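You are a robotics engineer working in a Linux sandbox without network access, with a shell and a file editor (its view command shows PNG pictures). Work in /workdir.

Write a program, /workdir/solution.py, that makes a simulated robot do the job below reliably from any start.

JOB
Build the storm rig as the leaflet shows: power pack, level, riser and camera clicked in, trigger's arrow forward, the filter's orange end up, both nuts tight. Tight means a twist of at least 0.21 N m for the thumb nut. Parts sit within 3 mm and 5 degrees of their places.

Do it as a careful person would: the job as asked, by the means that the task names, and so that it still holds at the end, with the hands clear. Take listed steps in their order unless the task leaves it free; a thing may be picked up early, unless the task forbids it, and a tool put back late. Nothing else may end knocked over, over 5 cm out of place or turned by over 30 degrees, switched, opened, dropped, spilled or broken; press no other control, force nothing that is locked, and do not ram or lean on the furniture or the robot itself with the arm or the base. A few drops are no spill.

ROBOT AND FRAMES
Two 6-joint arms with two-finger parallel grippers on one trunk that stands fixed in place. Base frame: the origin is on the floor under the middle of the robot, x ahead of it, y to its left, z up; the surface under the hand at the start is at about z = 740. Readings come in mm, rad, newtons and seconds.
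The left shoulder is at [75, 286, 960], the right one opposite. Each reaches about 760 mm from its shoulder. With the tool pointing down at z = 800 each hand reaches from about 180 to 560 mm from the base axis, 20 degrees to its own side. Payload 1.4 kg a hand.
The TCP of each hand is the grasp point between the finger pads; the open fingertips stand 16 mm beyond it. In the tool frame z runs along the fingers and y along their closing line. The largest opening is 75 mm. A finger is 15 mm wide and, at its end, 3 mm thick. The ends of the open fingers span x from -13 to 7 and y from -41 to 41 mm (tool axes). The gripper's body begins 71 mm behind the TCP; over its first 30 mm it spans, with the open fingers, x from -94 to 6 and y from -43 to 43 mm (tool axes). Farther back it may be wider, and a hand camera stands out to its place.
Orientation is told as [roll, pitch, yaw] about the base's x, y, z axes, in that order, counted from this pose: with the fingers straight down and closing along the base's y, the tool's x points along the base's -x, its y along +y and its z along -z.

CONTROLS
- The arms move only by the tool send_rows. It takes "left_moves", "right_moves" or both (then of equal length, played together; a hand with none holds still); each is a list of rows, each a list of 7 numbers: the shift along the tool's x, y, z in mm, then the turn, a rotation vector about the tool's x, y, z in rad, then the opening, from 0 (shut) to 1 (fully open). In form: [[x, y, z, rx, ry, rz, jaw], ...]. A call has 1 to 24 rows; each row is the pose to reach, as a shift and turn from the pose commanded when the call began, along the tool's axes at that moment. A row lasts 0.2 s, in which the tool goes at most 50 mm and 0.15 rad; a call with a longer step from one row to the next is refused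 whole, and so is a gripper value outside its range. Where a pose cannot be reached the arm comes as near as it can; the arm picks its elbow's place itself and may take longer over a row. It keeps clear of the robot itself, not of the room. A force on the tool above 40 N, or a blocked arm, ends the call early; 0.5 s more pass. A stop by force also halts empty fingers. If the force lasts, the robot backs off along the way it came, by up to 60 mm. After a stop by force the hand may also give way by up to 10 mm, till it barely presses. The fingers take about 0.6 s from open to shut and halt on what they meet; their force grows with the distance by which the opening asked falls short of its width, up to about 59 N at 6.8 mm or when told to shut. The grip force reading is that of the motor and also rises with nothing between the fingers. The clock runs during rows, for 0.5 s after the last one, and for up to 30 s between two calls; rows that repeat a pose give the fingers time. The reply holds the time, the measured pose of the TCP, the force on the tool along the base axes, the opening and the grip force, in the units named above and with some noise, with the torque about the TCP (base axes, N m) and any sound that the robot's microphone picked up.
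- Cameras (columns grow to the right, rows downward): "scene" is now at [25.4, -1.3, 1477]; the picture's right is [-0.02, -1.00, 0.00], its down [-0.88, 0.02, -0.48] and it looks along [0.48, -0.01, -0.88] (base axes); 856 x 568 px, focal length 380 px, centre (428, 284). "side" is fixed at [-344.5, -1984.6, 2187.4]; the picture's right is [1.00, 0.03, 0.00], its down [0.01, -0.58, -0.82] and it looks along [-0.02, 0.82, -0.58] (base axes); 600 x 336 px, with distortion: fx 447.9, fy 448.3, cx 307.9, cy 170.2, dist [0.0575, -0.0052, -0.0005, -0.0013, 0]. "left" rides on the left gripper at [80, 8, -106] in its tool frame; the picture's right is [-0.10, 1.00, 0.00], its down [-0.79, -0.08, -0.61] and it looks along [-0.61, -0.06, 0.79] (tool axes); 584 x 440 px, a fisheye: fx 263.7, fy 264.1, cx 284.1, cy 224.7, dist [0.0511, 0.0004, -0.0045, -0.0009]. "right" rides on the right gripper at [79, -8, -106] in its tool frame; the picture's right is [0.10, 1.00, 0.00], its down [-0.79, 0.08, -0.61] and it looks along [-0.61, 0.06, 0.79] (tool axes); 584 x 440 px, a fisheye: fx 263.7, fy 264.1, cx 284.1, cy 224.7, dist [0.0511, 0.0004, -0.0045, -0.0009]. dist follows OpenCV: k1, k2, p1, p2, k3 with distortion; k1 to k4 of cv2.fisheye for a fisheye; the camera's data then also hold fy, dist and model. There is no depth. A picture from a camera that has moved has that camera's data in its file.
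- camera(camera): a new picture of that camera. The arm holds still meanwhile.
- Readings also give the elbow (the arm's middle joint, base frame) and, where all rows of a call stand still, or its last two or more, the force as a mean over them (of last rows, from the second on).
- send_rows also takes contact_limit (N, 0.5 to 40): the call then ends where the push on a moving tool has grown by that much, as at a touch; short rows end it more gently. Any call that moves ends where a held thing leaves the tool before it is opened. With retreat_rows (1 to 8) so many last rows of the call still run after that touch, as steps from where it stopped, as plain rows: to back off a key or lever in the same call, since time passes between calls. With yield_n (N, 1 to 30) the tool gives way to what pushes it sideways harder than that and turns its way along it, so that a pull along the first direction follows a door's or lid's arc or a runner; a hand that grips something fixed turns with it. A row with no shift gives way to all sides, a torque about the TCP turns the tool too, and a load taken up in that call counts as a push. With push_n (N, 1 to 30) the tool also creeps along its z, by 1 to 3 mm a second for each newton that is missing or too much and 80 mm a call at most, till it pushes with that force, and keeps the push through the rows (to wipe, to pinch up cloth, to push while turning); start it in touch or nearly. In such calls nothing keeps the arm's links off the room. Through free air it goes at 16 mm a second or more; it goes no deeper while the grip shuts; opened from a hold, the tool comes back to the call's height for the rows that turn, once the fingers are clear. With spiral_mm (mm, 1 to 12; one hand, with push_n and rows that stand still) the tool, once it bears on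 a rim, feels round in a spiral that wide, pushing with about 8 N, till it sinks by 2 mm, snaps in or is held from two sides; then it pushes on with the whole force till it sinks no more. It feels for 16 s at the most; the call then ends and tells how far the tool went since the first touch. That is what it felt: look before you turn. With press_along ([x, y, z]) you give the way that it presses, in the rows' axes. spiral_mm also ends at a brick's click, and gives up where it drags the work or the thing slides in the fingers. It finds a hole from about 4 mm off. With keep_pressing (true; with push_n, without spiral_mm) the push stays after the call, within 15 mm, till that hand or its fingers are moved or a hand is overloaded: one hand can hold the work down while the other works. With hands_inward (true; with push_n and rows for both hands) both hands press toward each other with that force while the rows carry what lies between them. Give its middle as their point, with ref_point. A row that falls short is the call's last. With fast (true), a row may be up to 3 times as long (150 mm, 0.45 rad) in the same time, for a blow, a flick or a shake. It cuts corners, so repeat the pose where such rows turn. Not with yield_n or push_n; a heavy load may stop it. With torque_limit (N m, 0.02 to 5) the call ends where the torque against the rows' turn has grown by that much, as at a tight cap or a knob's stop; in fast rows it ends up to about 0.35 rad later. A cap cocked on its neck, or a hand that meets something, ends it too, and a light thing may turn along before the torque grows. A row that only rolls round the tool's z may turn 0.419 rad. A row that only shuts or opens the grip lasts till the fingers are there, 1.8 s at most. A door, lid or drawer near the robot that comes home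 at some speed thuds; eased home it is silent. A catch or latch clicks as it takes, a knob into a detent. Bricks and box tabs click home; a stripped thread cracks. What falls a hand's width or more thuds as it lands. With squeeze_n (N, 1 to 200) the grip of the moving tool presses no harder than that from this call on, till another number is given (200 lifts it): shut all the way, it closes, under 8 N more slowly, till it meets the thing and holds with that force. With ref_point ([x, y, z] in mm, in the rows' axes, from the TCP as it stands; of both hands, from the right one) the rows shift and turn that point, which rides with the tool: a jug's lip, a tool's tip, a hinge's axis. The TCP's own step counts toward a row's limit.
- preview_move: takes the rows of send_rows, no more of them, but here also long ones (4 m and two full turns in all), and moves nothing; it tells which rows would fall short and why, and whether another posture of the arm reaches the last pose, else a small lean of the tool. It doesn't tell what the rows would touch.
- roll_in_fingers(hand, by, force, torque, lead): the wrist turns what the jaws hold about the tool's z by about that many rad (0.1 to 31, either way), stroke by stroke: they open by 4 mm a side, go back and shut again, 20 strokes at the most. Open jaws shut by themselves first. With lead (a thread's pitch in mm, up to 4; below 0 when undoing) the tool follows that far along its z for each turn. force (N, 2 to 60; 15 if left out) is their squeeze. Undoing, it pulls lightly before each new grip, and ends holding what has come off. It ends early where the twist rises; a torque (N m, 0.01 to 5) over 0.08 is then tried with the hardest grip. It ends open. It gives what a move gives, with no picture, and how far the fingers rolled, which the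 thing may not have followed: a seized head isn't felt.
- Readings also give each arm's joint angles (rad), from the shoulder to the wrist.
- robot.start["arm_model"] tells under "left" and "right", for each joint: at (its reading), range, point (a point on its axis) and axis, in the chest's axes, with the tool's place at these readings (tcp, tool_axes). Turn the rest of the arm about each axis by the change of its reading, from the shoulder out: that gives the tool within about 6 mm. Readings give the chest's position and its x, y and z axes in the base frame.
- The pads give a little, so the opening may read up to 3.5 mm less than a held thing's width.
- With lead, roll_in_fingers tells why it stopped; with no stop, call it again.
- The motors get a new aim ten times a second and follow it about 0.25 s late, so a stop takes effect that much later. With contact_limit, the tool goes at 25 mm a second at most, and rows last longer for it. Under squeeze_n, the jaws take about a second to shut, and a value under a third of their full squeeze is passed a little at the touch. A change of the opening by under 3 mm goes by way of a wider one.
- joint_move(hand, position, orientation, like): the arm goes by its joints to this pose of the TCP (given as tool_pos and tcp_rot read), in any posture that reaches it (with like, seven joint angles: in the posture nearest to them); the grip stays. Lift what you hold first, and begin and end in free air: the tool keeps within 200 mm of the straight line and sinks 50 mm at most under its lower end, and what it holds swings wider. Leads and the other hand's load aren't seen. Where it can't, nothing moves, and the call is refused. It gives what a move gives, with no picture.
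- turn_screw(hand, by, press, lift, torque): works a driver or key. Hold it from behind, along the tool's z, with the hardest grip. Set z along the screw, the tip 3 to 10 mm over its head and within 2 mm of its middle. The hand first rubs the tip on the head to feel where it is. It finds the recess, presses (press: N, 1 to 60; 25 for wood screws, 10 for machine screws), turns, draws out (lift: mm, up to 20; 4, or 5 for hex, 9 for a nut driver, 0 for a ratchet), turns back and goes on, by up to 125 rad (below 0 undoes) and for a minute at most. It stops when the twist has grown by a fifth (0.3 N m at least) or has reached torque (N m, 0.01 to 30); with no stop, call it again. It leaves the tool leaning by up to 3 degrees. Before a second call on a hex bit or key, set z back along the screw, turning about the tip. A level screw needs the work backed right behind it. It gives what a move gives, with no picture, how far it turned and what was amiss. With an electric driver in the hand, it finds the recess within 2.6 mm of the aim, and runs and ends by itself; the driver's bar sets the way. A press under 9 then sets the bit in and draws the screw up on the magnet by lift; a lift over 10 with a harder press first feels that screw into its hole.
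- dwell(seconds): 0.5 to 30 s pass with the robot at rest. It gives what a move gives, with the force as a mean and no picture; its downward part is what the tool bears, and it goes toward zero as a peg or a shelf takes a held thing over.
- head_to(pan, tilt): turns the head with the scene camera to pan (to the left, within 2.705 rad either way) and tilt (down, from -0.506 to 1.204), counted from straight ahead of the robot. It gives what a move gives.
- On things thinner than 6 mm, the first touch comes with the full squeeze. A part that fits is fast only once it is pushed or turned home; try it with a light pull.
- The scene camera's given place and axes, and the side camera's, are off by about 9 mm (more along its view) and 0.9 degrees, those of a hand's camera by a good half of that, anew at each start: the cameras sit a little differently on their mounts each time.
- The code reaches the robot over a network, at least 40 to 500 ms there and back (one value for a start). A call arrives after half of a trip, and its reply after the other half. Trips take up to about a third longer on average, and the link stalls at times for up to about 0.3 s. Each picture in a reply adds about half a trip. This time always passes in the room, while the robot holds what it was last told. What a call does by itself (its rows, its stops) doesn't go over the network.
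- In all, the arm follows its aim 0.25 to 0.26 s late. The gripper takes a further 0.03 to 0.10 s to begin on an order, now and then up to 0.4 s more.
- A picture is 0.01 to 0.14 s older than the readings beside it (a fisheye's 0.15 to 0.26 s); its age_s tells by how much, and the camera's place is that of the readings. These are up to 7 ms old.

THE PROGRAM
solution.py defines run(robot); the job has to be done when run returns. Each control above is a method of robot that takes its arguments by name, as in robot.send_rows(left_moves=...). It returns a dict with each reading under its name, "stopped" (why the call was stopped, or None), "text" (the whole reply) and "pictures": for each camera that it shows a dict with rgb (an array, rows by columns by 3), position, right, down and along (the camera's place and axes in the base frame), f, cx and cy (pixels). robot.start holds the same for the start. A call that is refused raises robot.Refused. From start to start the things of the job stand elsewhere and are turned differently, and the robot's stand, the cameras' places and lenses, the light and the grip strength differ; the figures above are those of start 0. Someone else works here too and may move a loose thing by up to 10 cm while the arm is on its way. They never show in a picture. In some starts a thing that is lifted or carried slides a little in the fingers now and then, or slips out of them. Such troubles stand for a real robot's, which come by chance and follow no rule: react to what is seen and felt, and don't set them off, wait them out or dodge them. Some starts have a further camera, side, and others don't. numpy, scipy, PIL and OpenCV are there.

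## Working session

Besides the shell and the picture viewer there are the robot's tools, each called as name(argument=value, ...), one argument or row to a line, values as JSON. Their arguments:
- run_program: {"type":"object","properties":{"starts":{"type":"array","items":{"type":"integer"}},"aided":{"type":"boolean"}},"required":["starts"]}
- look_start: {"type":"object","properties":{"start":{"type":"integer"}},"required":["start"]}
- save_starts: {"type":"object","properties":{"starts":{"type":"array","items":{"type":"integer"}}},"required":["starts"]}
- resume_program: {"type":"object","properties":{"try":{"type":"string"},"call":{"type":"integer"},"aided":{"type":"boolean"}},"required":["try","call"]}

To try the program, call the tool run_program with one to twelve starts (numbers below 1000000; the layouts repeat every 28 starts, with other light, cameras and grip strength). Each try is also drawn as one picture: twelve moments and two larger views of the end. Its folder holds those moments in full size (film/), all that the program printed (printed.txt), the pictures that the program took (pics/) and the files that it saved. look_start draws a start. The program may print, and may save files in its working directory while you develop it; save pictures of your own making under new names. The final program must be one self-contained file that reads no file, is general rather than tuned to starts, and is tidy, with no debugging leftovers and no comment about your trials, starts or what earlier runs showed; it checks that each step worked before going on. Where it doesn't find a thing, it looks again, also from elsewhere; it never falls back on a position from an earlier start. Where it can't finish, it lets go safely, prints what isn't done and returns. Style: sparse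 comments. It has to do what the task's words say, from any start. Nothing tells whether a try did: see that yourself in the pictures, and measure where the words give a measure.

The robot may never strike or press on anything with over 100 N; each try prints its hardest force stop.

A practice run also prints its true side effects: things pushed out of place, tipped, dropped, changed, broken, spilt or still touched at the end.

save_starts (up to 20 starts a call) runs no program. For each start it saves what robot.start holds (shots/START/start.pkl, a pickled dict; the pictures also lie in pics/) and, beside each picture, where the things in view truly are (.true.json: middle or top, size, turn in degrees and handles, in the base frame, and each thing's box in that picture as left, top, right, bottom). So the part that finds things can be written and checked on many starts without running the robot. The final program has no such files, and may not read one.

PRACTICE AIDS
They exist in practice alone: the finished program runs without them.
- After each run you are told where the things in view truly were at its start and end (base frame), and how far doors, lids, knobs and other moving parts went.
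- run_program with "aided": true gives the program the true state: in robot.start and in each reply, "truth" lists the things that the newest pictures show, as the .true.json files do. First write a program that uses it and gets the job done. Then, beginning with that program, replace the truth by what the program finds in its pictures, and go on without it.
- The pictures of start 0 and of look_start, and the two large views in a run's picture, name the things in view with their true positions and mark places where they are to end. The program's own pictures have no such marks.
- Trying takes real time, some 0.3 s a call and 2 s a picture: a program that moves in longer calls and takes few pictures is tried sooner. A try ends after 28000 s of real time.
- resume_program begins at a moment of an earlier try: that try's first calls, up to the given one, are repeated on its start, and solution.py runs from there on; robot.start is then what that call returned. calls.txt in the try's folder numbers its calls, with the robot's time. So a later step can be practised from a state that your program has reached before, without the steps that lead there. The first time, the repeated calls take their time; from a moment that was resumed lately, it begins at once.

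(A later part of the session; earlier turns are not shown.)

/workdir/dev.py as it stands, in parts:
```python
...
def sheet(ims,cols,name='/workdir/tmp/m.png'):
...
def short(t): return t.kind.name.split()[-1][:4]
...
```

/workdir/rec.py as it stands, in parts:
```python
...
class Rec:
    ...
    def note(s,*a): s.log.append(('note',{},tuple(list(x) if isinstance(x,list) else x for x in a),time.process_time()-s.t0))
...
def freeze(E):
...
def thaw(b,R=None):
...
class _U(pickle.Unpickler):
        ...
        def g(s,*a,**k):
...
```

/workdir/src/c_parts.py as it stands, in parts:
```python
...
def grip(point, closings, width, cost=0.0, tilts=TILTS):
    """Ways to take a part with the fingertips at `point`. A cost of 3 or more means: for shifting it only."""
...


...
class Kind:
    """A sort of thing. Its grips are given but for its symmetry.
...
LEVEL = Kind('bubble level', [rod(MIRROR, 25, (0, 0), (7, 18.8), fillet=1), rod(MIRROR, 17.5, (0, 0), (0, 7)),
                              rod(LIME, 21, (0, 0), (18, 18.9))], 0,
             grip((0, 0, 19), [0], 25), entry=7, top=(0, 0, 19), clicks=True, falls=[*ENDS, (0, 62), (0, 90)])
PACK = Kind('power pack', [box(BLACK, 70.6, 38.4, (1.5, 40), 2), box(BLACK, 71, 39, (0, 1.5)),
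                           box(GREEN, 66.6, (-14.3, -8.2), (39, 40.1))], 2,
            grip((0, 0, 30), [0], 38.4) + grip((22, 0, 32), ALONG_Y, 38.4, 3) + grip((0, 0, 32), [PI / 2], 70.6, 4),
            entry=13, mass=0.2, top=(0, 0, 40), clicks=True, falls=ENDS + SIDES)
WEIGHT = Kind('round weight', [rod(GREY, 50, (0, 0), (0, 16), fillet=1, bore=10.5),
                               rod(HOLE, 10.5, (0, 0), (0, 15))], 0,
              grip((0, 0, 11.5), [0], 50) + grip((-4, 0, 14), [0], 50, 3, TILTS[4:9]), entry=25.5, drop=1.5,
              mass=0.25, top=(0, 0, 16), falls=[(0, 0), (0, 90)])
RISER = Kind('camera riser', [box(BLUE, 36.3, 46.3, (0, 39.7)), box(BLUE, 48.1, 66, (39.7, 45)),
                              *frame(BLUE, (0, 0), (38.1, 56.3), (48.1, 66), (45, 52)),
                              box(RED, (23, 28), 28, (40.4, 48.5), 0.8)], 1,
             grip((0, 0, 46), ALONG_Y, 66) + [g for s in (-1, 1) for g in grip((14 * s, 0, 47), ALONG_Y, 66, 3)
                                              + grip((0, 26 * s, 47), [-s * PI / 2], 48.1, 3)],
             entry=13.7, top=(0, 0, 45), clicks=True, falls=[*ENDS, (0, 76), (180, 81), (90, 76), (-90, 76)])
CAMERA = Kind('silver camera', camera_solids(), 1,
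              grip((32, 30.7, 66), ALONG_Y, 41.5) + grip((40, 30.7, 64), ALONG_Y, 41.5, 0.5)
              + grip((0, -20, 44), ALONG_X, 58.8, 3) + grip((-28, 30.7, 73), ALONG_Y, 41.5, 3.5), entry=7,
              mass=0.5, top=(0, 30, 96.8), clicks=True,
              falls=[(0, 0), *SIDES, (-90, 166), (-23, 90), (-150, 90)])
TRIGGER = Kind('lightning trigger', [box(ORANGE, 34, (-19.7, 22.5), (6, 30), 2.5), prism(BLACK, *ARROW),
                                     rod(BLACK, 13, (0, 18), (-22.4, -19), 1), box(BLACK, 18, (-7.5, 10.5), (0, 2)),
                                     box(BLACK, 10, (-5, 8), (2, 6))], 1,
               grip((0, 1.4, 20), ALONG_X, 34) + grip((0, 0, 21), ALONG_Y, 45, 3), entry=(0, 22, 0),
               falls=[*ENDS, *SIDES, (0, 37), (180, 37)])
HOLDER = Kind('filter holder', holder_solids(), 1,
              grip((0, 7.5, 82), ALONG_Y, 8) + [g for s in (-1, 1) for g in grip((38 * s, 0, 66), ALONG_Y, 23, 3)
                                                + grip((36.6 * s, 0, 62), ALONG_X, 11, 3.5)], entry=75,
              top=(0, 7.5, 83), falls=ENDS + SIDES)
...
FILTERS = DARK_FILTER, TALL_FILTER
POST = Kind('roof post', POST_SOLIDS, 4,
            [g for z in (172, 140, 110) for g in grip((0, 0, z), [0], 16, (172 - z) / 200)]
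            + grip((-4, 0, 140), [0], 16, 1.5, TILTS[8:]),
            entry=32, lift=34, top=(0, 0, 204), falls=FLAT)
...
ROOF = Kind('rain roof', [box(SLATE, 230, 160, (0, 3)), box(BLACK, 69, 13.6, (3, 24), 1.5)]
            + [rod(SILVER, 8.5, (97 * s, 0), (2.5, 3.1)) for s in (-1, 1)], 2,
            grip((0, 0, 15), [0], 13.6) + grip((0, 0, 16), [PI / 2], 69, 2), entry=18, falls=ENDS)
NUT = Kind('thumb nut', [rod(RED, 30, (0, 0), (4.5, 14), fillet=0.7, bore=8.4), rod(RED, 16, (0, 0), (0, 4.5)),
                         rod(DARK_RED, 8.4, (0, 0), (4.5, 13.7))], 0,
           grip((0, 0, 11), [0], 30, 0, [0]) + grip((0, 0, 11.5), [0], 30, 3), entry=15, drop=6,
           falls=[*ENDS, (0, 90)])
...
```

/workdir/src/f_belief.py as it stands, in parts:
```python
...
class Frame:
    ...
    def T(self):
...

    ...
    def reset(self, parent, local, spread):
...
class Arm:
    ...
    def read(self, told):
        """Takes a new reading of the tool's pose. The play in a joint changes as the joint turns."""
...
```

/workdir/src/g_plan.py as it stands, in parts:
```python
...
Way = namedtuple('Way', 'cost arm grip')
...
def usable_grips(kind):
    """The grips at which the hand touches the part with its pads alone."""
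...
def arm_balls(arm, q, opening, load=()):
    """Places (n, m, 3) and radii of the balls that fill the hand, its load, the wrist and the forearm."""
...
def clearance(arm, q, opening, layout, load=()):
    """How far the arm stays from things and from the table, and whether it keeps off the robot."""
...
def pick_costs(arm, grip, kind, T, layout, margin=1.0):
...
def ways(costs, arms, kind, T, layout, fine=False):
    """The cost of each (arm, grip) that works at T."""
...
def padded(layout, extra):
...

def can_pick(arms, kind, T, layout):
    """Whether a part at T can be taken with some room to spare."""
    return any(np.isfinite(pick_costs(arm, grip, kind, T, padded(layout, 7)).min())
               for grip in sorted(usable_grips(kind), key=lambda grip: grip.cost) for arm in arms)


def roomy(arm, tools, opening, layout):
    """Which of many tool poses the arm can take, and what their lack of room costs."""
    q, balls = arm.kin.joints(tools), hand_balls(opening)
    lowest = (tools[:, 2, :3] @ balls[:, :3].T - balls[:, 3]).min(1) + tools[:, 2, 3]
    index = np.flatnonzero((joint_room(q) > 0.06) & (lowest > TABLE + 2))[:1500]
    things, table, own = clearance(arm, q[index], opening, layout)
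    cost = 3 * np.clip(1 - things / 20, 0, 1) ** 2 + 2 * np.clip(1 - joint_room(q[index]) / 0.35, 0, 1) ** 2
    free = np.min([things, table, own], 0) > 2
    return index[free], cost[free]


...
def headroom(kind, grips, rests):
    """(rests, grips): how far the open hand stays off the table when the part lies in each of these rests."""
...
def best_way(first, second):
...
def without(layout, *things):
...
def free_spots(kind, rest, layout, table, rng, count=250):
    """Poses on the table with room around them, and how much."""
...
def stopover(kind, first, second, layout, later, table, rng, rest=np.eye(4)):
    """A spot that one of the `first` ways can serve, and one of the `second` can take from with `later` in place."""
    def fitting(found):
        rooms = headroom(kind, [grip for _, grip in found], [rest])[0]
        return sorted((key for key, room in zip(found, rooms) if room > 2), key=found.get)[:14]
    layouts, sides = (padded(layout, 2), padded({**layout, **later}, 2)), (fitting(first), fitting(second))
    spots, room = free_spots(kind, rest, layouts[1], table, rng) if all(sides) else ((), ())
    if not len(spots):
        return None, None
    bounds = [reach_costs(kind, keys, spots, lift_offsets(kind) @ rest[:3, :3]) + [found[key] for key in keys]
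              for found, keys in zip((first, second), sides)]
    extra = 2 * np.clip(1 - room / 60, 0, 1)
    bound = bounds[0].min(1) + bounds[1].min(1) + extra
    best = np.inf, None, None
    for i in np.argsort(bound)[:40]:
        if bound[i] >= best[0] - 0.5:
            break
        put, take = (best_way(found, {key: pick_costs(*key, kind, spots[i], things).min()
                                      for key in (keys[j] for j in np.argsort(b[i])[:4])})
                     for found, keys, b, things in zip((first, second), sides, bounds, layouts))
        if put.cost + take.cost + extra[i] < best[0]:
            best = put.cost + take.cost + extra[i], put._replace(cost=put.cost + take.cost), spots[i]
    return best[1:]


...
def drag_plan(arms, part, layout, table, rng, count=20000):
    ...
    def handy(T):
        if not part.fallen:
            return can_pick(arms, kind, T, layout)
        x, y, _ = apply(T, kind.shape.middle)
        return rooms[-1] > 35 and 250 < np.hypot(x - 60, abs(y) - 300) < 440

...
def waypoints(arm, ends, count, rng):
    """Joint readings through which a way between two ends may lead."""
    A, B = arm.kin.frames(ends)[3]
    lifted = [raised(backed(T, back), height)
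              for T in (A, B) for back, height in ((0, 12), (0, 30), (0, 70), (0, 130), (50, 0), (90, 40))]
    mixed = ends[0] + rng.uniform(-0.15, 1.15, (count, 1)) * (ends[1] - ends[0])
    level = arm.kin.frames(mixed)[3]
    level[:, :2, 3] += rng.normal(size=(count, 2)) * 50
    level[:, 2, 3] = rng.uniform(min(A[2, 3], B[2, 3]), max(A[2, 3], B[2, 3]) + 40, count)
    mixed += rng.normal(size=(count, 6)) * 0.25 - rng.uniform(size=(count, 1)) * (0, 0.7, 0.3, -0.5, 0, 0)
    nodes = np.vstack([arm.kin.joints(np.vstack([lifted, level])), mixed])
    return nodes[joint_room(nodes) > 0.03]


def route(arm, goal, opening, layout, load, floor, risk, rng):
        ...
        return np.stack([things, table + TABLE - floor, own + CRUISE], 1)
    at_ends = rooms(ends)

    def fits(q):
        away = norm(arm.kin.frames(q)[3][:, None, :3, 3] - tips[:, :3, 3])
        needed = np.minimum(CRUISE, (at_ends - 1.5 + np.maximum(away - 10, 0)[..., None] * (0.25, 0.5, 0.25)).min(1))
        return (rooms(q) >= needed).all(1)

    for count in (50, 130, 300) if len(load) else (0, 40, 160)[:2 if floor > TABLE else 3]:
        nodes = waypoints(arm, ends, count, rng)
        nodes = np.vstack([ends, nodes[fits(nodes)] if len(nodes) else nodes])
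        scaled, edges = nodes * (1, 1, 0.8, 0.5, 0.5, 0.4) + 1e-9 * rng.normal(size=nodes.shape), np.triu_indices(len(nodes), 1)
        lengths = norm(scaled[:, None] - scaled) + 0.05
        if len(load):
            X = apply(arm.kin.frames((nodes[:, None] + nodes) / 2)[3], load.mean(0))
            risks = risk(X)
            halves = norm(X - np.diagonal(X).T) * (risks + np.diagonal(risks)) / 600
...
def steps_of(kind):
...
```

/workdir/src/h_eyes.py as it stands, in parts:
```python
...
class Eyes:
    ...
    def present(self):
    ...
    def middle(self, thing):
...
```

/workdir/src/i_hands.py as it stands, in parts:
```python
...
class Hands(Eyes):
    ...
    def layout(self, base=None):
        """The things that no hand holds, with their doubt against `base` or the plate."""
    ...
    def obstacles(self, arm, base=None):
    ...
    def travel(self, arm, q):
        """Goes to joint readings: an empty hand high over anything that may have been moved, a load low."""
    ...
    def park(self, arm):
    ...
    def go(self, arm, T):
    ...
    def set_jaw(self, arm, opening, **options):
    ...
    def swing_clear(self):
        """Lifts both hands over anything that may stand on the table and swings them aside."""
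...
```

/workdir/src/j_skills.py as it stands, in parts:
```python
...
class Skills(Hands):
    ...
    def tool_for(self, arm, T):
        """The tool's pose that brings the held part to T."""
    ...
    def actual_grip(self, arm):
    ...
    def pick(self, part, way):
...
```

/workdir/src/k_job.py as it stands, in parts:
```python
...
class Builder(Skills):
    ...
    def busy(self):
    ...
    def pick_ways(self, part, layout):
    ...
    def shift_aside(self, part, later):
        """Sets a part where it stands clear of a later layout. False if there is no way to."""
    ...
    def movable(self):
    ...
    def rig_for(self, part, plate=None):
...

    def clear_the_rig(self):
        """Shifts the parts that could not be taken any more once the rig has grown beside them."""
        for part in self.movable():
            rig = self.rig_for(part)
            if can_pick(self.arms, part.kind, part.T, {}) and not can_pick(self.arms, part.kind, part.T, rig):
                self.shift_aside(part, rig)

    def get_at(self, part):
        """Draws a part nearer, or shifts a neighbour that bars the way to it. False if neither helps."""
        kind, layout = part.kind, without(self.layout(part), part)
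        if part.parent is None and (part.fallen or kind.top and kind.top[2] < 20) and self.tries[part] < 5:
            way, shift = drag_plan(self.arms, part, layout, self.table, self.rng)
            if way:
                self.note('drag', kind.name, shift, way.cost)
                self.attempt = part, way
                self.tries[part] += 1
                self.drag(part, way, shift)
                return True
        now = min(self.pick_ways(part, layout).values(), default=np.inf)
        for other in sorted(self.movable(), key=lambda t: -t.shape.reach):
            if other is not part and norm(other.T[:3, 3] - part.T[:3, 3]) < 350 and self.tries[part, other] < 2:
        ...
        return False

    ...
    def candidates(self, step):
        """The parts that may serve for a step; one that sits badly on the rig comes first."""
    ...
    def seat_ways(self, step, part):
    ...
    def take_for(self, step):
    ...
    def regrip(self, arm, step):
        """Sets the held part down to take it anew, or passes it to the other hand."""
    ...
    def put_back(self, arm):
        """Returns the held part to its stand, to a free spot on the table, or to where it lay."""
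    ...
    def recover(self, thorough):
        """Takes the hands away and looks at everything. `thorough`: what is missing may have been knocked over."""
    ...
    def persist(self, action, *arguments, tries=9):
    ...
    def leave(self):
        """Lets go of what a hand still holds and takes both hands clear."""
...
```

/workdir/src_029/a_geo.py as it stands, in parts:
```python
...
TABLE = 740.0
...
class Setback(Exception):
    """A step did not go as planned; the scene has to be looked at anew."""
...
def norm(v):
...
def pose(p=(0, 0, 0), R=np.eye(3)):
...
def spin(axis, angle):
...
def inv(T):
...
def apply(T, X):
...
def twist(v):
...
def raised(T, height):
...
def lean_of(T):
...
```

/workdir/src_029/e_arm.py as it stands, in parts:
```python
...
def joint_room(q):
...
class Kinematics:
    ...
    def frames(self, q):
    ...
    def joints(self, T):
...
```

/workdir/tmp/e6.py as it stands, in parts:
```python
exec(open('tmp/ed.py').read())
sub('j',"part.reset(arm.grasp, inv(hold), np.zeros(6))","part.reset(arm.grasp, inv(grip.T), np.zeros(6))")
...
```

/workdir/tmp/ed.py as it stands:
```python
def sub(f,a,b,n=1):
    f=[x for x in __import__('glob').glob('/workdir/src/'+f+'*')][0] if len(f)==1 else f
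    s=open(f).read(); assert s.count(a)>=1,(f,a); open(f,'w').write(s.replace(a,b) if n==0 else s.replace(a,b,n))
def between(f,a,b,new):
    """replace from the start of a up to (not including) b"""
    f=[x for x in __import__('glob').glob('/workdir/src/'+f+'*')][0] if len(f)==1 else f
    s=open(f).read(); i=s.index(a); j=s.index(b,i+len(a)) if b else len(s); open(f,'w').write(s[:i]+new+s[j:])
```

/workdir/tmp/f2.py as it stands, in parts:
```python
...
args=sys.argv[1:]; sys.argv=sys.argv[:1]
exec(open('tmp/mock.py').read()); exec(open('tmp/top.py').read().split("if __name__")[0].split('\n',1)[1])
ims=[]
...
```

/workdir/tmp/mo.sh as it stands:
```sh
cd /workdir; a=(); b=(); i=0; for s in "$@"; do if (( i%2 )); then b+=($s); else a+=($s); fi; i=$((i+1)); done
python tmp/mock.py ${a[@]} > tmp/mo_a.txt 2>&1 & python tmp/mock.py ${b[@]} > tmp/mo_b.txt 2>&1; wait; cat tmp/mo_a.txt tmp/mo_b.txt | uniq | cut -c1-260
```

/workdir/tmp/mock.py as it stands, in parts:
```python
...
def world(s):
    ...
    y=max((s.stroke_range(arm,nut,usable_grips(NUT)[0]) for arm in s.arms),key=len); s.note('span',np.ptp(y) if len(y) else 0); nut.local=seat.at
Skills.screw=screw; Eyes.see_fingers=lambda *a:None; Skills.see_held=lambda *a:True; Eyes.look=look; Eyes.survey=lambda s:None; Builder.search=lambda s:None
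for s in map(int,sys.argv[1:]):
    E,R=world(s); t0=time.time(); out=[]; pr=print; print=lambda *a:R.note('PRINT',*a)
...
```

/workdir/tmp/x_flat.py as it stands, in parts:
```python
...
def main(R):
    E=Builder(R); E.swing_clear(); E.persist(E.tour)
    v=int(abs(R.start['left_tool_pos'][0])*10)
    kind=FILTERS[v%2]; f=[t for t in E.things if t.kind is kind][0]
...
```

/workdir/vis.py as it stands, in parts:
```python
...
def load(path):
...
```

```bash
cd /workdir && cat > tmp/x_drop.py <<'E'
CASE={}
_cand0,_sw0=Builder.candidates,Builder.seat_ways
Builder.candidates=lambda s,step:[p for p in [CASE['part']] if p.known]
Builder.seat_ways=lambda s,step,part:{(a,g):g.cost+(a.name!=CASE['arm']) for a in s.arms for g in usable_grips(part.kind) if g.fine and g.cost<2}
def truth(R,E,part,tag):
    ts=[t for t in R.last.get('truth',[]) if t['name']==part.kind.name]; c=E.middle(part)
    t=min(ts,key=lambda t:norm(np.array(t['centre'])-c),default=None)
    R.note(tag,part.known,c,round(np.degrees(lean_of(part.T))),t and (t['centre'],t['tilt'],t['yaw']))
_ret0=Builder.retrieve
def _ret(s,part):
    _ret0(s,part)
    if isinstance(s.robot,Rec): truth(s.robot,s,part,'RETRIEVED')
Builder.retrieve=_ret
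def regain(E,step):
    for _ in range(9):
        arm=E.busy()
        if arm is None: E.take_for(step)
        elif arm.grip.fine and arm.failures<3:
            E.note('FINE'); return E.put_back(arm)
        elif arm.failures>1: E.put_back(arm)
        else: E.regrip(arm,step)
    raise Setback('no fine grip')
def drop(E,R,part,rng):
    kind=part.kind; found=E.pick_ways(part,without(E.layout(part),part)); arm,g=min(found,key=found.get); E.pick(part,Way(0,arm,g)); g=E.actual_grip(arm)
    spots,room=free_spots(kind,np.eye(4),E.layout(),E.table,E.rng,600)
    for S,rm in zip(spots,room):
        if rm<25+kind.shape.reach*.4 or S[0,3]<E.table[0,0]+70 or S[0,3]>520: continue
        H=S@twist(np.r_[0,0,0,rng.normal(size=2)*.55,0]); H=raised(H,TABLE-apply(H,kind.shape.skin)[:,2].min()+rng.uniform(35,100))
        c=pick_costs(arm,g,kind,H,E.layout())
        if np.isfinite(c.min()): break
    else: R.note('NOSPOT'); return E.put_back(arm)
    H=H@kind.twins[c.argmin()]; E.go(arm,E.tool_for(arm,H)); R.note('DROP',kind.name,E.middle(part))
    try: E.set_jaw(arm,75)
    except Setback: pass
def main(R):
    E=Builder(R); E.swing_clear(); E.persist(E.tour)
    v=int(abs(R.start['left_tool_pos'][0])*10); rng=np.random.default_rng(v)
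    order=[FILTERS[v%2],*(lambda K:[K[i] for i in rng.permutation(len(K))[:3]])([LEVEL,PACK,WEIGHT,RISER,CAMERA,TRIGGER,HOLDER,POST,ROOF,NUT])]
    for kind in order:
        parts=[t for t in E.present() if t.kind is kind and not t.fallen and ways(pick_costs,E.arms,kind,t.T,without(E.layout(t),t))]
        if not parts or R.n>620: R.note('SKIP',kind.name); continue
        part=CASE['part']=parts[0]; CASE['arm']=rng.choice(['left','right']); n0=R.n; R.note('CASE',kind.name)
        try:
            drop(E,R,part,rng); E.attempt=None; E.recover(False); E.persist(regain,E,steps_of(kind)[0],tries=5); R.note('CASEOK',kind.name,R.n-n0)
        except Setback as e:
            R.note('CASEFAIL',kind.name,R.n-n0,e.args); E.leave(); E.attempt=None
            for t in E.things:
                if not t.known: t.kind=Kind.__new__(Kind); t.kind.__dict__.update(t.shape and kind.__dict__,rests=[]); t.fallen=True
        truth(R,E,part,'END')
E
sed -i "s/t.kind=Kind.__new__(Kind); t.kind.__dict__.update(t.shape and kind.__dict__,rests=\[\]); t.fallen=True/GONE.add(t); t.fallen=True/; s/^CASE={}/CASE={}; GONE=set()/; s/^    _ret0(s,part)/    if part in GONE: return\n    _ret0(s,part)/" tmp/x_drop.py
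sleep 330; cat tmp/mo_all.txt | cut -c1-250 | grep -v "^$" | awk '{print}' | grep -B1 -A1 '!!' | cut -c1-250; grep -c '| ' tmp/mo_a.txt tmp/mo_b.txt
```

```text
0  (381,-42,-95)->(340,-20,-60)~nut ~nut lev:r0 pac:r40[15]> pac:r0 wei:r30 wei:l44 ris:r10 cam:r0 tri:r12> tri:r10 hol:r0 fil:r2 fil:r10 pos:l30 pos:l20 roo:l20 nut:l0> nut:r0 
    !!Setback: there is no free way for the right arm. nut:l0> nut:r0 <4.2> nut:l0 <4.2> | 272c 2387r 128p 33s
2  (451,-119,-92)->(403,-140,-75) ~nut lev:r0 pac:l50[8]> pac:r0 wei:l20 DRAGweig wei:l44 ris:r0 cam:r20 tri:r20 hol:r0 fil:r2 fil:r10 pos:l60[7] pos:l20 roo:l38 nut:r0 <4.2> nut:r0 <4.2> | 248c 2153r 119p 29s
--
12  (417,-122,-85)->(380,-140,-85) ~nut lev:r0 pac:r38[9]> pac:r0 wei:l30 wei:r38 ris:r0 cam:r0 tri:r38> tri:r10 hol:r10 fil:r2 fil:r10 pos:l50 pos:l20 roo:r30 nut:r0 <4.2> 
    !!Setback: there is no way to bring a thumb nut to its place. nut:r12[25]> PASSl25 PASSr13 nut:r0 <4.2> | 294c 2758r 130p 35s
14  (456,-131,-93)->(383,-20,-93) lev:r0 pac:r38 wei:l44 DRAGweig wei:l50[23]> PASSr23 PASSl5 ris:r0 cam:r10 tri:r0> tri:r20 hol:r10> hol:r10 fil:r10 fil:r20 pos:l30 pos:l30 roo:l30 nut:r0 <4.2> nut:l38[8]> nut:l0 <4.2> | 284c 2535r 129p 36s
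--
1  (353,-58,-91)->(320,-80,-75) lev:l20 pac:r10 wei:l0 wei:l30 ris:r0 cam:r0 tri:r38> tri:r10 hol:r12 fil:r2 fil:r10 pos:l30 pos:l10 roo:l0> roo:l20 nut:r0 <4.2> 
    !!Setback: there is no way to bring a thumb nut to its place. nut:r12[25]> PASSl25 nut:l42[12]> nut:l0 <4.2> | 273c 2469r 127p 32s
3  (440,-218,-84)->(383,0,-75)~roof ~roof lev:r0 pac:r20[9]> pac:r10 wei:l20 DRAGweig wei:l50[23]> wei:l48 ris:r0 cam:r10 tri:r32[11]> tri:r20 hol:r10 fil:r10 fil:r20 pos:l30 pos:l30 roo:l20 nut:r0 <4.2> nut:r44[9]> nut:l0 <4.2> | 294c 2586r 131p 44s
tmp/mo_a.txt:14
tmp/mo_b.txt:11
```

```bash
cd /workdir && sleep 45; cat tmp/mo_a.txt tmp/mo_b.txt | sed -E 's/\([^)]*\)->\([^)]*\)//; s/(lev|pac|wei|ris|cam|tri|hol|fil|pos|roo|nut):[lr][0-9]+ /\1 /g' | cut -c1-220
```

```text
0  ~nut ~nut lev pac:r40[15]> pac wei wei ris cam tri:r12> tri hol fil fil pos pos roo nut:l0> nut 
    !!Setback: there is no free way for the right arm. nut:l0> nut <4.2> nut <4.2> | 272c 2387r 128p 33s
2   ~nut lev pac:l50[8]> pac wei DRAGweig wei ris cam tri hol fil fil pos:l60[7] pos roo nut <4.2> nut <4.2> | 248c 2153r 119p 29s
4   ~nut lev pac wei wei ris:r0> ris cam tri hol fil fil pos pos roo nut:l0> nut <4.2> nut:r30[8]> nut <4.2> | 272c 2471r 124p 37s
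6  ~nut ~nut lev pac wei wei:l48[12]> wei ris cam:r10> cam tri hol:r20> hol fil fil pos pos roo nut <4.2> nut <4.2> | 274c 2432r 124p 39s
8   lev pac:r39[10]> pac wei wei ris:r10> ris cam:r0> cam tri hol fil fil pos pos roo nut:l0> nut <4.2> nut:r12[25]> PASSl25 nut:l42[12]> nut <4.2> | 284c 2636r 132p 48s
10  ~nut~nut ~nut ~nut lev pac wei wei ris cam tri hol fil fil pos pos roo nut <4.2> nut:l0> nut <4.3> | 258c 2309r 120p 31s
12   ~nut lev pac:r38[9]> pac wei wei ris cam tri:r38> tri hol fil fil pos pos roo nut <4.2> 
    !!Setback: there is no way to bring a thumb nut to its place. nut:r12[25]> PASSl25 PASSr13 nut <4.2> | 294c 2758r 130p 35s
14   lev pac wei DRAGweig wei:l50[23]> PASSr23 PASSl5 ris cam tri:r0> tri hol:r10> hol fil fil pos pos roo nut <4.2> nut:l38[8]> nut <4.2> | 284c 2535r 129p 36s
16   ~nutX lev ~nutX pac ~nutX wei ~nutX wei ~nutX ris ~nutX cam ~nutX tri:r10> tri ~nutX hol ~nut fil fil pos pos roo nut <4.2> nut <4.2> | 233c 2039r 116p 43s
18   lev pac wei wei ris cam tri hol fil fil pos pos roo nut <4.3> nut <4.2> | 223c 2037r 108p 22s
20   ~nut lev pac wei wei ris cam tri:r38> tri hol fil fil pos pos roo nut:l0> nut <4.2> nut <4.2> | 248c 2276r 117p 39s
22   ~nut lev pac wei wei:l30> wei ris cam tri hol fil fil pos pos roo nut:l0> nut <4.2> nut:r20[7]> nut <4.2> | 266c 2410r 124p 27s
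24   lev pac:r52[12]> pac wei wei ris:r0> ris cam:r20> cam tri hol fil fil pos pos roo nut <4.2> nut <4.2> | 256c 2249r 120p 28s
26  ~nut ~nut lev pac wei wei:l50[26]> wei:l42[11]> wei ~came ris:r60> ris cam tri hol:r51[11]> hol fil fil pos:l50[6] pos roo nut <4.2> nut:r44[9]> nut <1.5> | 298c 2588r 136p 32s
1   lev pac wei wei ris cam tri:r38> tri hol fil fil pos pos roo:l0> roo nut <4.2> 
    !!Setback: there is no way to bring a thumb nut to its place. nut:r12[25]> PASSl25 nut:l42[12]> nut <4.2> | 273c 2469r 127p 32s
3  ~roof ~roof lev pac:r20[9]> pac wei DRAGweig wei:l50[23]> wei ris cam tri:r32[11]> tri hol fil fil pos pos roo nut <4.2> nut:r44[9]> nut <4.2> | 294c 2586r 131p 44s
5  ~pack ~pack ~nut lev pac wei wei ris cam tri hol fil fil pos pos roo nut <4.2> nut <4.3> | 248c 2237r 116p 31s
7  ~roof ~roof lev pac wei wei ris:r0> ris cam tri hol fil fil pos pos roo nut <4.2> nut:r30[8]> nut <4.2> | 255c 2282r 120p 38s
9   ~nut lev pac wei wei ris cam tri:r0> tri hol fil fil pos pos roo nut <4.2> nut:r44[8]> nut <4.2> | 253c 2259r 120p 31s
11  ~nut ~nut ~nut lev pac wei wei ris cam tri hol fil fil pos pos roo nut <4.2> nut <4.2> | 245c 2175r 116p 32s
13  ~nut ~nut lev pac:r20[7]> pac wei wei ris cam tri hol fil fil pos pos roo nut <4.3> nut <4.2> | 239c 2079r 116p 26s
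15  ~nut~leve ~nut ~leve lev pac wei wei ris cam tri hol:r20> hol fil fil pos pos roo nut <4.3> nut <4.2> | 261c 2342r 120p 30s
17  ~nut~nut ~nut ~nut lev pac wei wei ris cam tri:r0> tri hol:r67[13]> hol fil fil pos pos roo nut <4.2> nut <4.2> | 281c 2607r 124p 27s
19   lev pac:r0[8]> pac wei wei ris cam tri hol fil fil pos pos roo nut:r30[8]> nut <4.2> nut:r12[23]> PASSl23 PASSr13 nut <4.3> | 275c 2447r 126p 31s
21   ~nut lev pac wei wei ris cam tri:r25[7]> tri hol fil fil pos pos roo nut <4.2> nut:l38[8]> nut <4.2> | 251c 2241r 120p 30s
Traceback (most recent call last):
  File "/workdir/tmp/mock.py", line 61, in <module>
    E.persist(E.do_step,step,tries=4)
    ~~~~~~~~~^^^^^^^^^^^^^^^^^^^^^^^^
  File "/workdir/src/k_job.py", line 351, in persist
    for part in self.things:
                ^^^^^^^^^^^^
  File "/workdir/src/k_job.py", line 345, in recover
    part.haunts = [part.T]
    ^^^^^^^^^^^^^^^^^^^
  File "/workdir/src/k_job.py", line 65, in retrieve
    """Looks for a part that has fallen: where the head's picture hints at it, under the hand, then all over."""
                 ^^^^^^^^^^^^^^
  File "<string>", line 58, in _pic
  File "/workdir/src/h_eyes.py", line 71, in picture
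    return self.view(self.listen(self.robot.camera(camera=name))['pictures'][name], arm)
                                 ^^^^^^^^^^^^^^^^^
AttributeError: 'Mock' object has no attribute 'camera'
```

```bash
cd /workdir && cat > tmp/q1.py <<'E'
src=open('tmp/mock.py').read(); exec(src[:src.index('for s in map(int')])
s=int(sys.argv[1]); upto=int(sys.argv[2]); E,R=world(s); pr=print; print=lambda *a:R.note('PRINT',*a)
E.attempt=None; E.swing_clear(); E.persist(E.place_plate)
for step in range(upto): E.persist(E.do_step,step,tries=2)
print=pr; open(f'tmp/at{s}_{upto}.pkl','wb').write(pickle.dumps((freeze(E),R.r)))
E
cat > tmp/top.py <<'E'
def top(E,extra=(),k=.6):
    im=np.full((int(650*k),int(1500*k),3),255,np.uint8)
    def uv(X): return np.c_[(650-X[:,1])*k,(780-X[:,0])*k].astype(int)
    cv2.polylines(im,[uv(np.array([[E.table[a,0],E.table[b,1]] for a,b in((0,0),(0,1),(1,1),(1,0))]))],True,(0,0,0))
    for t in E.present():
        h=cv2.convexHull(uv(apply(t.T,t.shape.skin))); cv2.polylines(im,[h],True,(200,0,0) if t.kind is NUT else (0,0,200))
        if t.parent is None: cv2.putText(im,short(t),tuple(uv(E.middle(t)[None])[0].tolist()),0,.35,(0,120,0))
    for y in(-300,300): cv2.circle(im,tuple(uv(np.array([[60,y]]))[0].tolist()),int(490*k),(190,190,190))
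    for X in extra:
        for p in uv(X): cv2.circle(im,tuple(p.tolist()),1,(255,0,255),-1)
    return im
def at(s,n):
    E,R=world(s); b,R.r=pickle.load(open(f'tmp/at{s}_{n}.pkl','rb')); E=R.E=thaw(b,R); return E,R
E
(python tmp/q1.py 1 14; python tmp/q1.py 19 14; python tmp/q1.py 26 14) & (python tmp/q1.py 12 14; python tmp/q1.py 8 14;  python tmp/q1.py 23 13); wait
python - <<'E'
src=open('tmp/mock.py').read(); exec(src[:src.index('for s in map(int')]); exec(open('tmp/top.py').read())
ims=[]
for s,n in ((1,14),(8,14),(12,14),(19,14),(26,14),(23,13)):
    try: E,R=at(s,n)
    except Exception as e: print(s,e); continue
    part=E.candidates(n)[0]; first=E.pick_ways(part,without(E.layout(part),part)); second=E.seat_ways(n,part)
    print(s,[(a.name[0],round(c,1)) for (a,g),c in sorted(first.items(),key=lambda i:i[1])[:5]],[(a.name[0],round(c,1)) for (a,g),c in second.items()])
    sp,room=free_spots(NUT,np.eye(4),padded(without(E.layout(part),part),2),E.table,E.rng)
    ims.append(top(E,[sp[:,:3,3]],.5))
sheet(ims,2)
E
```

```text
1 [('r', np.float64(3.5))] [('l', np.float64(1.1)), ('r', np.float64(1.2))]
8 [('r', np.float64(3.3))] [('l', np.float64(1.2))]
12 [('r', np.float64(3.4))] [('r', np.float64(0.9))]
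19 [('r', np.float64(3.1))] [('r', np.float64(0.8))]
26 [('r', np.float64(3.6))] [('r', np.float64(1.6))]
23 [('l', np.float64(0.6)), ('l', np.float64(3.1)), ('l', np.float64(3.6)), ('l', np.float64(5.4))] [('r', np.float64(1.1))]
```

View /workdir/tmp/m.png

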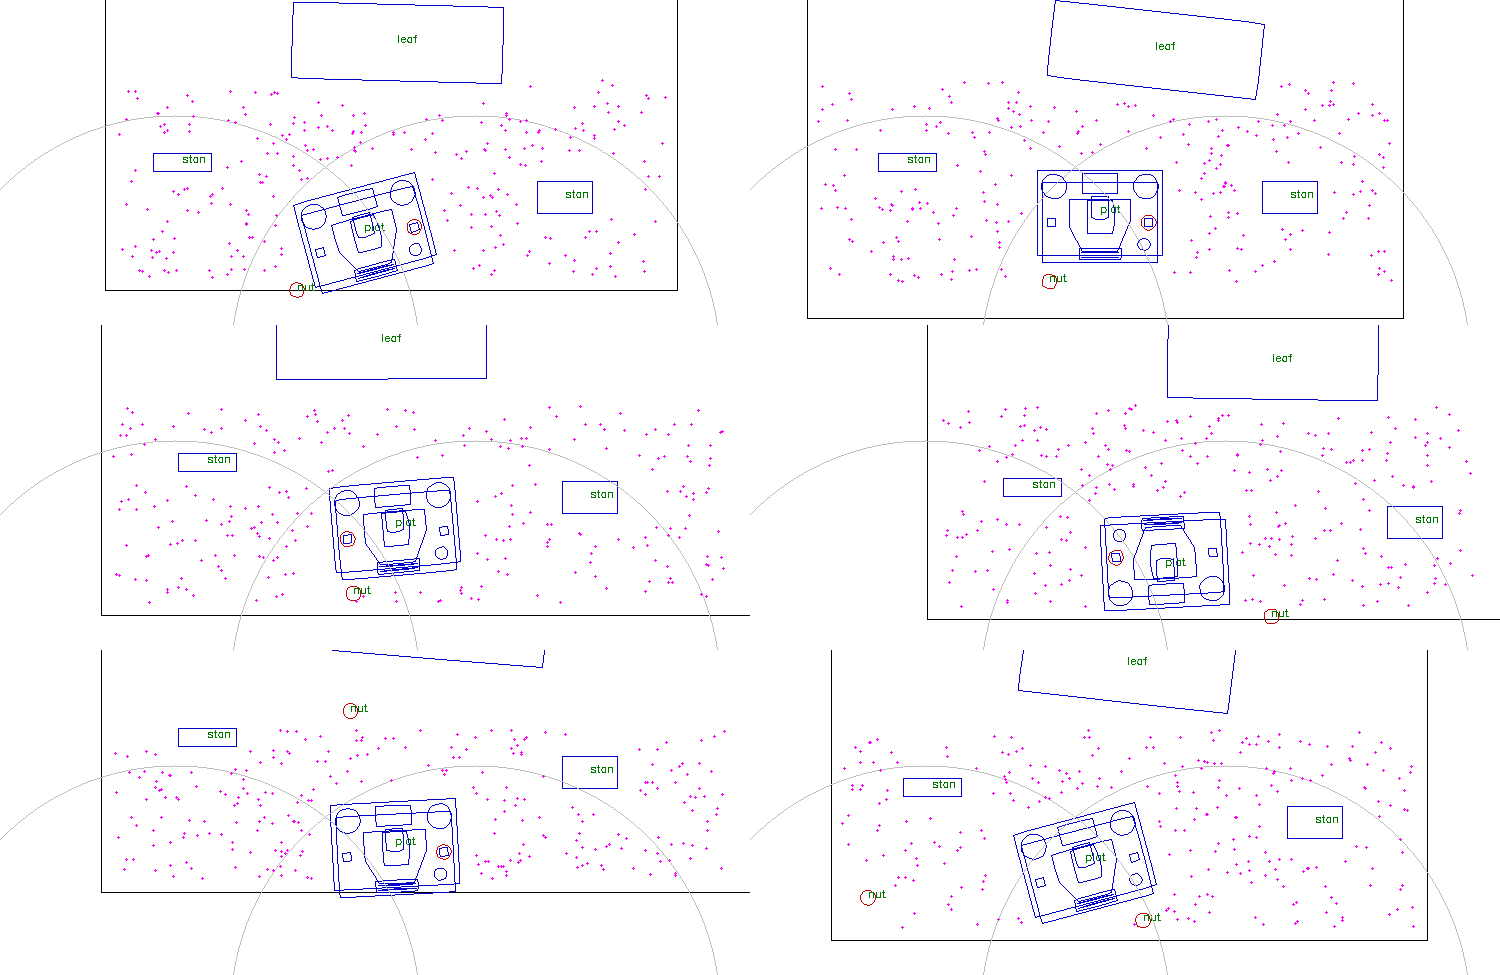

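```bash
cd /workdir && python - <<'E'
exec(open('tmp/ed.py').read())
between('g','def can_pick(','def roomy','''def pick_cost(arms, kind, T, layout, fine=False):
    """What it costs to take a part at T with some room to spare."""
    best = np.inf
    for grip in sorted(usable_grips(kind), key=lambda grip: grip.cost):
        if grip.cost < best and (grip.fine or not fine):
            best = min(best, *(pick_costs(arm, grip, kind, T, padded(layout, 7)).min() for arm in arms))
    return best


''')
sub('g',"return can_pick(arms, kind, T, layout)","return np.isfinite(pick_cost(arms, kind, T, layout))")
sub('g','''    def fitting(found):
        rooms = headroom(kind, [grip for _, grip in found], [rest])[0]
        return sorted((key for key, room in zip(found, rooms) if room > 2), key=found.get)[:14]
    layouts, sides = (padded(layout, 2), padded({**layout, **later}, 2)), (fitting(first), fitting(second))
''','''    def fitting(found, least):
        rooms = headroom(kind, [grip for _, grip in found], [rest])[0]
        return sorted((key for key, room in zip(found, rooms) if room > least), key=found.get)[:14]
    layouts, sides = (padded(layout, 2), padded({**layout, **later}, 2)), (fitting(first, 0), fitting(second, 2))
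''')
sub('g','''        put, take = (best_way(found, {key: pick_costs(*key, kind, spots[i], things).min()
                                      for key in (keys[j] for j in np.argsort(b[i])[:4])})
                     for found, keys, b, things in zip((first, second), sides, bounds, layouts))
        if put.cost''','''        put, take = (best_way(found, {key: pick_costs(*key, kind, raised(spots[i], spare), things).min()
                                      for key in (keys[j] for j in np.argsort(b[i])[:4])})
                     for found, keys, b, things, spare in zip((first, second), sides, bounds, layouts, (2, 0)))
        if put.cost''')
between('k','    def clear_the_rig','    def get_at','''    def clear_the_rig(self):
        """Shifts the parts that would be hard to take once the rig has grown beside them."""
        for part in self.movable():
            rig, case = self.rig_for(part), (self.arms, part.kind, part.T)
            if (self.tries[part, self.plate] < 2 and np.isinf(pick_cost(*case, rig, True))
                    and pick_cost(*case, rig) > pick_cost(*case, {}) + 0.3):
                self.tries[part, self.plate] += self.shift_aside(part, rig)

''')
sub('tmp/mock.py',"Builder.search=lambda s:None","Builder.search=lambda s:None; Builder.retrieve=lambda s,p:(p.reset(None,p.haunts[0],np.r_[1,1,.3,.01,.01,.02]),setattr(p,'known',True))")
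E
cat > tmp/mo2.sh <<'E'
cd /workdir; bash tmp/mo.sh "$@" | sed -E 's/(lev|pac|wei|ris|cam|tri|hol|fil|pos|roo|nut):[lr][0-9]+ //g' | cut -c1-220
E
bash tmp/mo2.sh 1 8 12 19 23 26 25 27 14 0
```

```text
1  (353,-58,-91)->(320,-80,-75) ~nut tri:r38> roo:l0> <4.2> <4.2> | 250c 2192r 120p 37s
12  (417,-122,-85)->(380,-140,-85) ~nut ~nut pac:r38[10]> tri:r30> <4.2> nut:l0> <4.2> | 284c 2595r 128p 35s
23  (427,-69,-87)->(360,-20,-75) ~nut nut:l0> <4.2> 
    !!Setback: there is no free way for the left arm. 
    !!Setback: there is no free way for the left arm. nut:l0[8] 
    !!Setback: there is no free way for the left arm. nut:l0[11] <4.2> | 245c 2191r 116p 64s
25  (355,-122,-92)->(320,-80,-105) ~nut cam:r20> <4.3> <4.2> | 239c 2154r 116p 36s
14  (456,-131,-93)->(383,-20,-93) ~nut DRAGweig wei:l50[9]> tri:r0> hol:r10> <4.2> <4.2> | 281c 2535r 127p 46s
8  (355,-50,-90)->(355,-50,-90) ~nut pac:r39[10]> ris:r10> cam:r0> nut:l0> <4.2> <4.2> | 266c 2471r 125p 42s
19  (324,-294,93)->(300,-180,93) pac:r0[8]> nut:r12[7]> <4.2> nut:r30[8]> <4.3> | 255c 2236r 120p 31s
26  (517,-157,-87)->(391,-140,-87)~nut ~nut wei:l50[12]> ~came ris:r60> hol:r54[11]> pos:l50[6] <4.2> nut:r44[9]> <1.5> | 291c 2550r 132p 38s
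27  (539,-139,-87)->(391,-20,-87)~nut~weig ~nut ~weig pac:r52[12]> wei:l50[10]> hol:r30> <4.2> nut:r30[8]> <4.2> | 297c 2657r 132p 34s
0  (381,-42,-95)->(340,-20,-60)~nut ~nut pac:r40[15]> tri:r12> nut:l0> 
    !!Setback: there is no free way for the right arm. nut:l0> <4.2> <4.2> | 272c 2387r 128p 51s
```

```bash
cd /workdir && cat > tmp/q2.py <<'E'
src=open('tmp/mock.py').read(); exec(src[:src.index('for s in map(int')])
s=int(sys.argv[1]); E,R=world(s); pr=print; print=lambda *a:R.note('PRINT',*a)
t0=Hands.travel; k=[0]
def tv(s_,arm,q):
    try: return t0(s_,arm,q)
    except NoWay:
        open(f'tmp/noway{s}_{k[0]}.pkl','wb').write(pickle.dumps((freeze(E),R.r,arm.name,q))); k[0]+=1
        load=apply(inv(arm.T)@arm.held.T,arm.held.shape.skin) if arm.held else ()
        pr(s,arm.name,bool(arm.held),'from',arm.T[:3,3].round(),arm.q.round(2),'to',arm.kin.frames(q)[3][:3,3].round(),q.round(2),np.round(clearance(arm,np.array([arm.q,q]),max(arm.jaw,arm.opening),E.obstacles(arm),load),1).tolist()); raise
Hands.travel=tv
E.attempt=None; E.swing_clear(); E.persist(E.place_plate)
for step in range(15): E.persist(E.do_step,step,tries=5)
E
python tmp/q2.py 0 & python tmp/q2.py 23; wait
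```

```text
0 right False from [  76. -527. 1005.] [-1.5  -0.1   1.8   1.3   1.57  0.  ] to [261. 200. 814.] [1.11 1.22 0.56 1.34 1.57 1.95] [[45.0, 17.8], [248.2, 57.9], [56.4, 48.4]]
23 left False from [  76.  527. 1005.] [-1.5  -0.1   1.8   1.3   1.57 -0.  ] to [ 239. -136.  814.] [ 1.19  1.19  0.62  1.31  1.57 -0.07] [[45.0, 13.1], [248.2, 57.9], [56.4, 27.7]]
23 left False from [  76.  527. 1005.] [-1.5  -0.1   1.8   1.3   1.57 -0.  ] to [ 239. -136.  814.] [ 1.19  1.19  0.62  1.31  1.57 -0.07] [[45.0, 13.1], [248.2, 57.9], [56.4, 27.7]]
23 left False from [  76.  527. 1005.] [-1.5  -0.1   1.8   1.3   1.57 -0.  ] to [ 239. -136.  814.] [ 1.19  1.19  0.62  1.31  1.57 -0.07] [[45.0, 13.1], [248.2, 57.9], [56.4, 27.7]]
```

```bash
cd /workdir && python - <<'E'
exec(open('tmp/ed.py').read())
sub('g','''    nodes = np.vstack([arm.kin.joints(np.vstack([lifted, level])), mixed])
''','''    near = np.array([A, B])[rng.integers(2, size=count)]
    near[:, :3, :3] = spin(2, 0.35 * rng.normal(size=count))[:, :3, :3] @ near[:, :3, :3]
    near[:, :3, 3] += rng.uniform((-100, -250, 0), (100, 250, 90), (count, 3)) * rng.uniform(size=(count, 1)) ** 0.5
    nodes = np.vstack([arm.kin.joints(np.vstack([lifted, level, near])), mixed])
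''')
sub('g',"for count in (50, 130, 300) if len(load) else (0, 40, 160)[:2 if floor > TABLE else 3]:","for count in (40, 100, 250) if len(load) else (0, 30, 100, 250)[:2 if floor > TABLE else 4]:")
E
cat > tmp/q3.py <<'E'
src=open('tmp/mock.py').read(); exec(src[:src.index('for s in map(int')])
for f in ('tmp/noway0_0.pkl','tmp/noway23_0.pkl'):
    out=[]
    for seed in range(6):
        E,R=world(0); b,R.r,n,q=pickle.load(open(f,'rb')); E=R.E=thaw(b,R); E.rng=np.random.default_rng(seed); arm=E.arms[n=='right']; t0=time.time()
        try: E.travel(arm,q); a='ok'; E.park(arm); a+=' back'
        except NoWay: a='NO'
        out.append(f'{a} {time.time()-t0:.0f}s')
    print(f,out)
E
python tmp/q3.py
```

```text
tmp/noway0_0.pkl ['NO 22s', 'NO 14s', 'NO 19s', 'ok back 6s', 'ok back 2s', 'NO 14s']
tmp/noway23_0.pkl ['NO 16s', 'ok back 7s', 'NO 20s', 'ok back 9s', 'NO 15s', 'NO 18s']
```

```bash
cd /workdir && cat > tmp/q4.py <<'E'
src=open('tmp/mock.py').read(); exec(src[:src.index('for s in map(int')]); exec(open('tmp/top.py').read())
ims=[]
for f in ('tmp/noway0_0.pkl','tmp/noway23_0.pkl'):
    E,R=world(0); b,R.r,n,q=pickle.load(open(f,'rb')); E=R.E=thaw(b,R); arm=E.arms[n=='right']
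    X,r,h,_=arm_balls(arm,q[None],arm.jaw); ims.append(top(E,[X[0]],.9)[200:, 200:1150])
    T=arm.kin.frames(q)[3]; lay=E.obstacles(arm)
    for d in [(0,0,20),(0,0,40),(0,0,80),(0,0,120)]+[(0,-arm.side*k,0) for k in (20,40,80,120,160,200,260)]:
        qq=arm.kin.joints(pose(d)@T); print(d,round(joint_room(qq),2),np.round(clearance(arm,qq[None],arm.jaw,lay),0).ravel())
sheet(ims,1)
E
python tmp/q4.py
```

```text
(0, 0, 20) 0.01 [16. 78. 48.]
(0, 0, 40) -0.23 [12. 98. 49.]
(0, 0, 80) -0.23 [ 12. 134.  55.]
(0, 0, 120) -0.23 [ 37. 167.  68.]
(0, -20, 0) 0.13 [ 2. 58. 52.]
(0, -40, 0) 0.15 [-6. 58. 52.]
(0, -80, 0) 0.19 [-23.  58.  52.]
(0, -120, 0) 0.24 [-27.  58.  52.]
(0, -160, 0) 0.3 [-23.  58.  52.]
(0, -200, 0) 0.37 [-23.  58.  52.]
(0, -260, 0) 0.5 [-28.  58.  52.]
(0, 0, 20) 0.09 [ 7. 78. 34.]
(0, 0, 40) -0.07 [-2. 98. 41.]
(0, 0, 80) -0.23 [ -1. 135.  44.]
(0, 0, 120) -0.23 [ 14. 168.  37.]
(0, 20, 0) 0.36 [ 7. 58. 28.]
(0, 40, 0) 0.45 [-6. 58. 28.]
(0, 80, 0) 0.58 [-15.  58.  28.]
(0, 120, 0) 0.68 [-16.  58.  28.]
(0, 160, 0) 0.76 [-22.  58.  28.]
(0, 200, 0) 0.82 [-23.  58.  28.]
(0, 260, 0) 0.87 [-18.  58.  28.]
```

View /workdir/tmp/m.png

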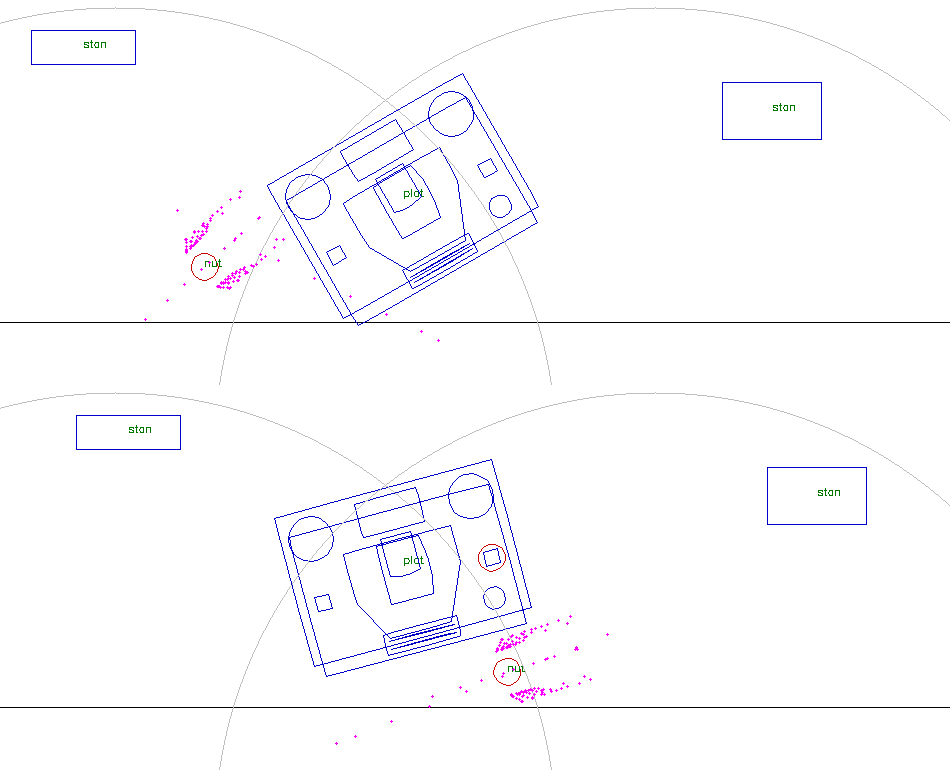

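```bash
cd /workdir && python - <<'E'
exec(open('tmp/ed.py').read())
between('g','    near = np.array([A, B])[rng','    return nodes[joint_room','''    near = ends[rng.integers(2, size=count)] + rng.uniform(size=(count, 1)) * (rng.normal(size=(count, 6)) * 0.2 - (0, 0.6, 0, -0.3, 0, 0))
    nodes = np.vstack([arm.kin.joints(np.vstack([lifted, level])), mixed, near])
''')
E
python tmp/q3.py
```

```text
tmp/noway0_0.pkl ['ok back 3s', 'ok back 1s', 'ok back 2s', 'ok back 3s', 'ok back 3s', 'ok back 3s']
tmp/noway23_0.pkl ['ok back 3s', 'ok back 1s', 'ok back 8s', 'ok back 2s', 'ok back 3s', 'ok back 6s']
```

```bash
cd /workdir && python tmp/lint.py; (python tmp/mock2.py 0 4 DARK_FILTER NUT:2 > tmp/a.txt 2>&1 &  python tmp/mock2.py 0 4 TALL_FILTER > tmp/b.txt 2>&1; python tmp/mock2.py 0 1 PACK:4 HOLDER:5 POST >> tmp/b.txt 2>&1; wait); cat tmp/a.txt tmp/b.txt
```

```text
arity passed.add((a, b))
unused: ['EX', 'measure']
long lines: 20 164
DARK_FILTER 0 90 s0 L23 [ 400. -243.] ok r180[7] >[[ 357.78 -250.32  736.  ]
 [ 431.36 -237.09  741.99]] PASSl7 5s
DARK_FILTER 0 90 s1 L21 [ 374. -351.] ok ~nut r180[8] >[[ 415.76 -357.99  736.  ]
 [ 342.02 -345.67  741.99]] PASSl8 5s
DARK_FILTER 0 90 s2 L1 [ 337. -339.] ok ~nut r180[8] >[[ 374.62 -319.65  736.  ]
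 [ 307.69 -352.96  741.99]] PASSl8 5s
DARK_FILTER 0 90 s3 L1 [ 343. -305.] ok ~nut r180[7] >[[ 385.86 -303.71  736.  ]
 [ 311.11 -305.25  741.99]] PASSl7 5s
NUT 2 90 s0 L23 [ 263. -111.] ok DRAGnut r35[19] PASSl19 >0 r0[2] 11s
NUT 2 90 s1 L12 [ 367. -355.] ok ~nut r11[25] >90 r42[12] >0 r0[1] 9s
NUT 2 90 s2 L5 [ 276. -323.] ok r4[14] PASSl14 >0 r0[1] 5s
NUT 2 90 s3 L22 [382. 127.] ok r52[13] >0 r0[1] 4s
TALL_FILTER 0 90 s0 L23 [ 422. -243.] ok r180[8] >[[ 414.29 -200.97  736.  ]
 [ 427.52 -274.55  741.99]] PASSl8 4s
TALL_FILTER 0 90 s1 L21 [ 398. -351.] ok ~nut r180[7] >[[ 405.3  -309.07  736.  ]
 [ 392.98 -382.81  741.99]] PASSl7 5s
TALL_FILTER 0 90 s2 L1 [ 364. -339.] ok ~nut r180[6] >[[ 344.86 -300.54  736.  ]
 [ 378.17 -367.47  741.99]] PASSl6 6s
TALL_FILTER 0 90 s3 L1 [ 366. -305.] ok ~nut r180[7] >[[ 323.83 -305.47  736.  ]
 [ 398.58 -303.92  741.99]] PASSl7 6s
PACK 4 90 s0 L20 [544. -49.] FAIL ~nut !there is no way to bring a power  !there is no way to bring a power  !there is no way to bring a power  14s
HOLDER 5 90 s0 L18 [ 325. -331.] ok DRAGhold r48[11] >0 r0[1] 6s
POST 0 90 s0 L23 [449. 190.] ok l24[9] PASSr9 4s
```

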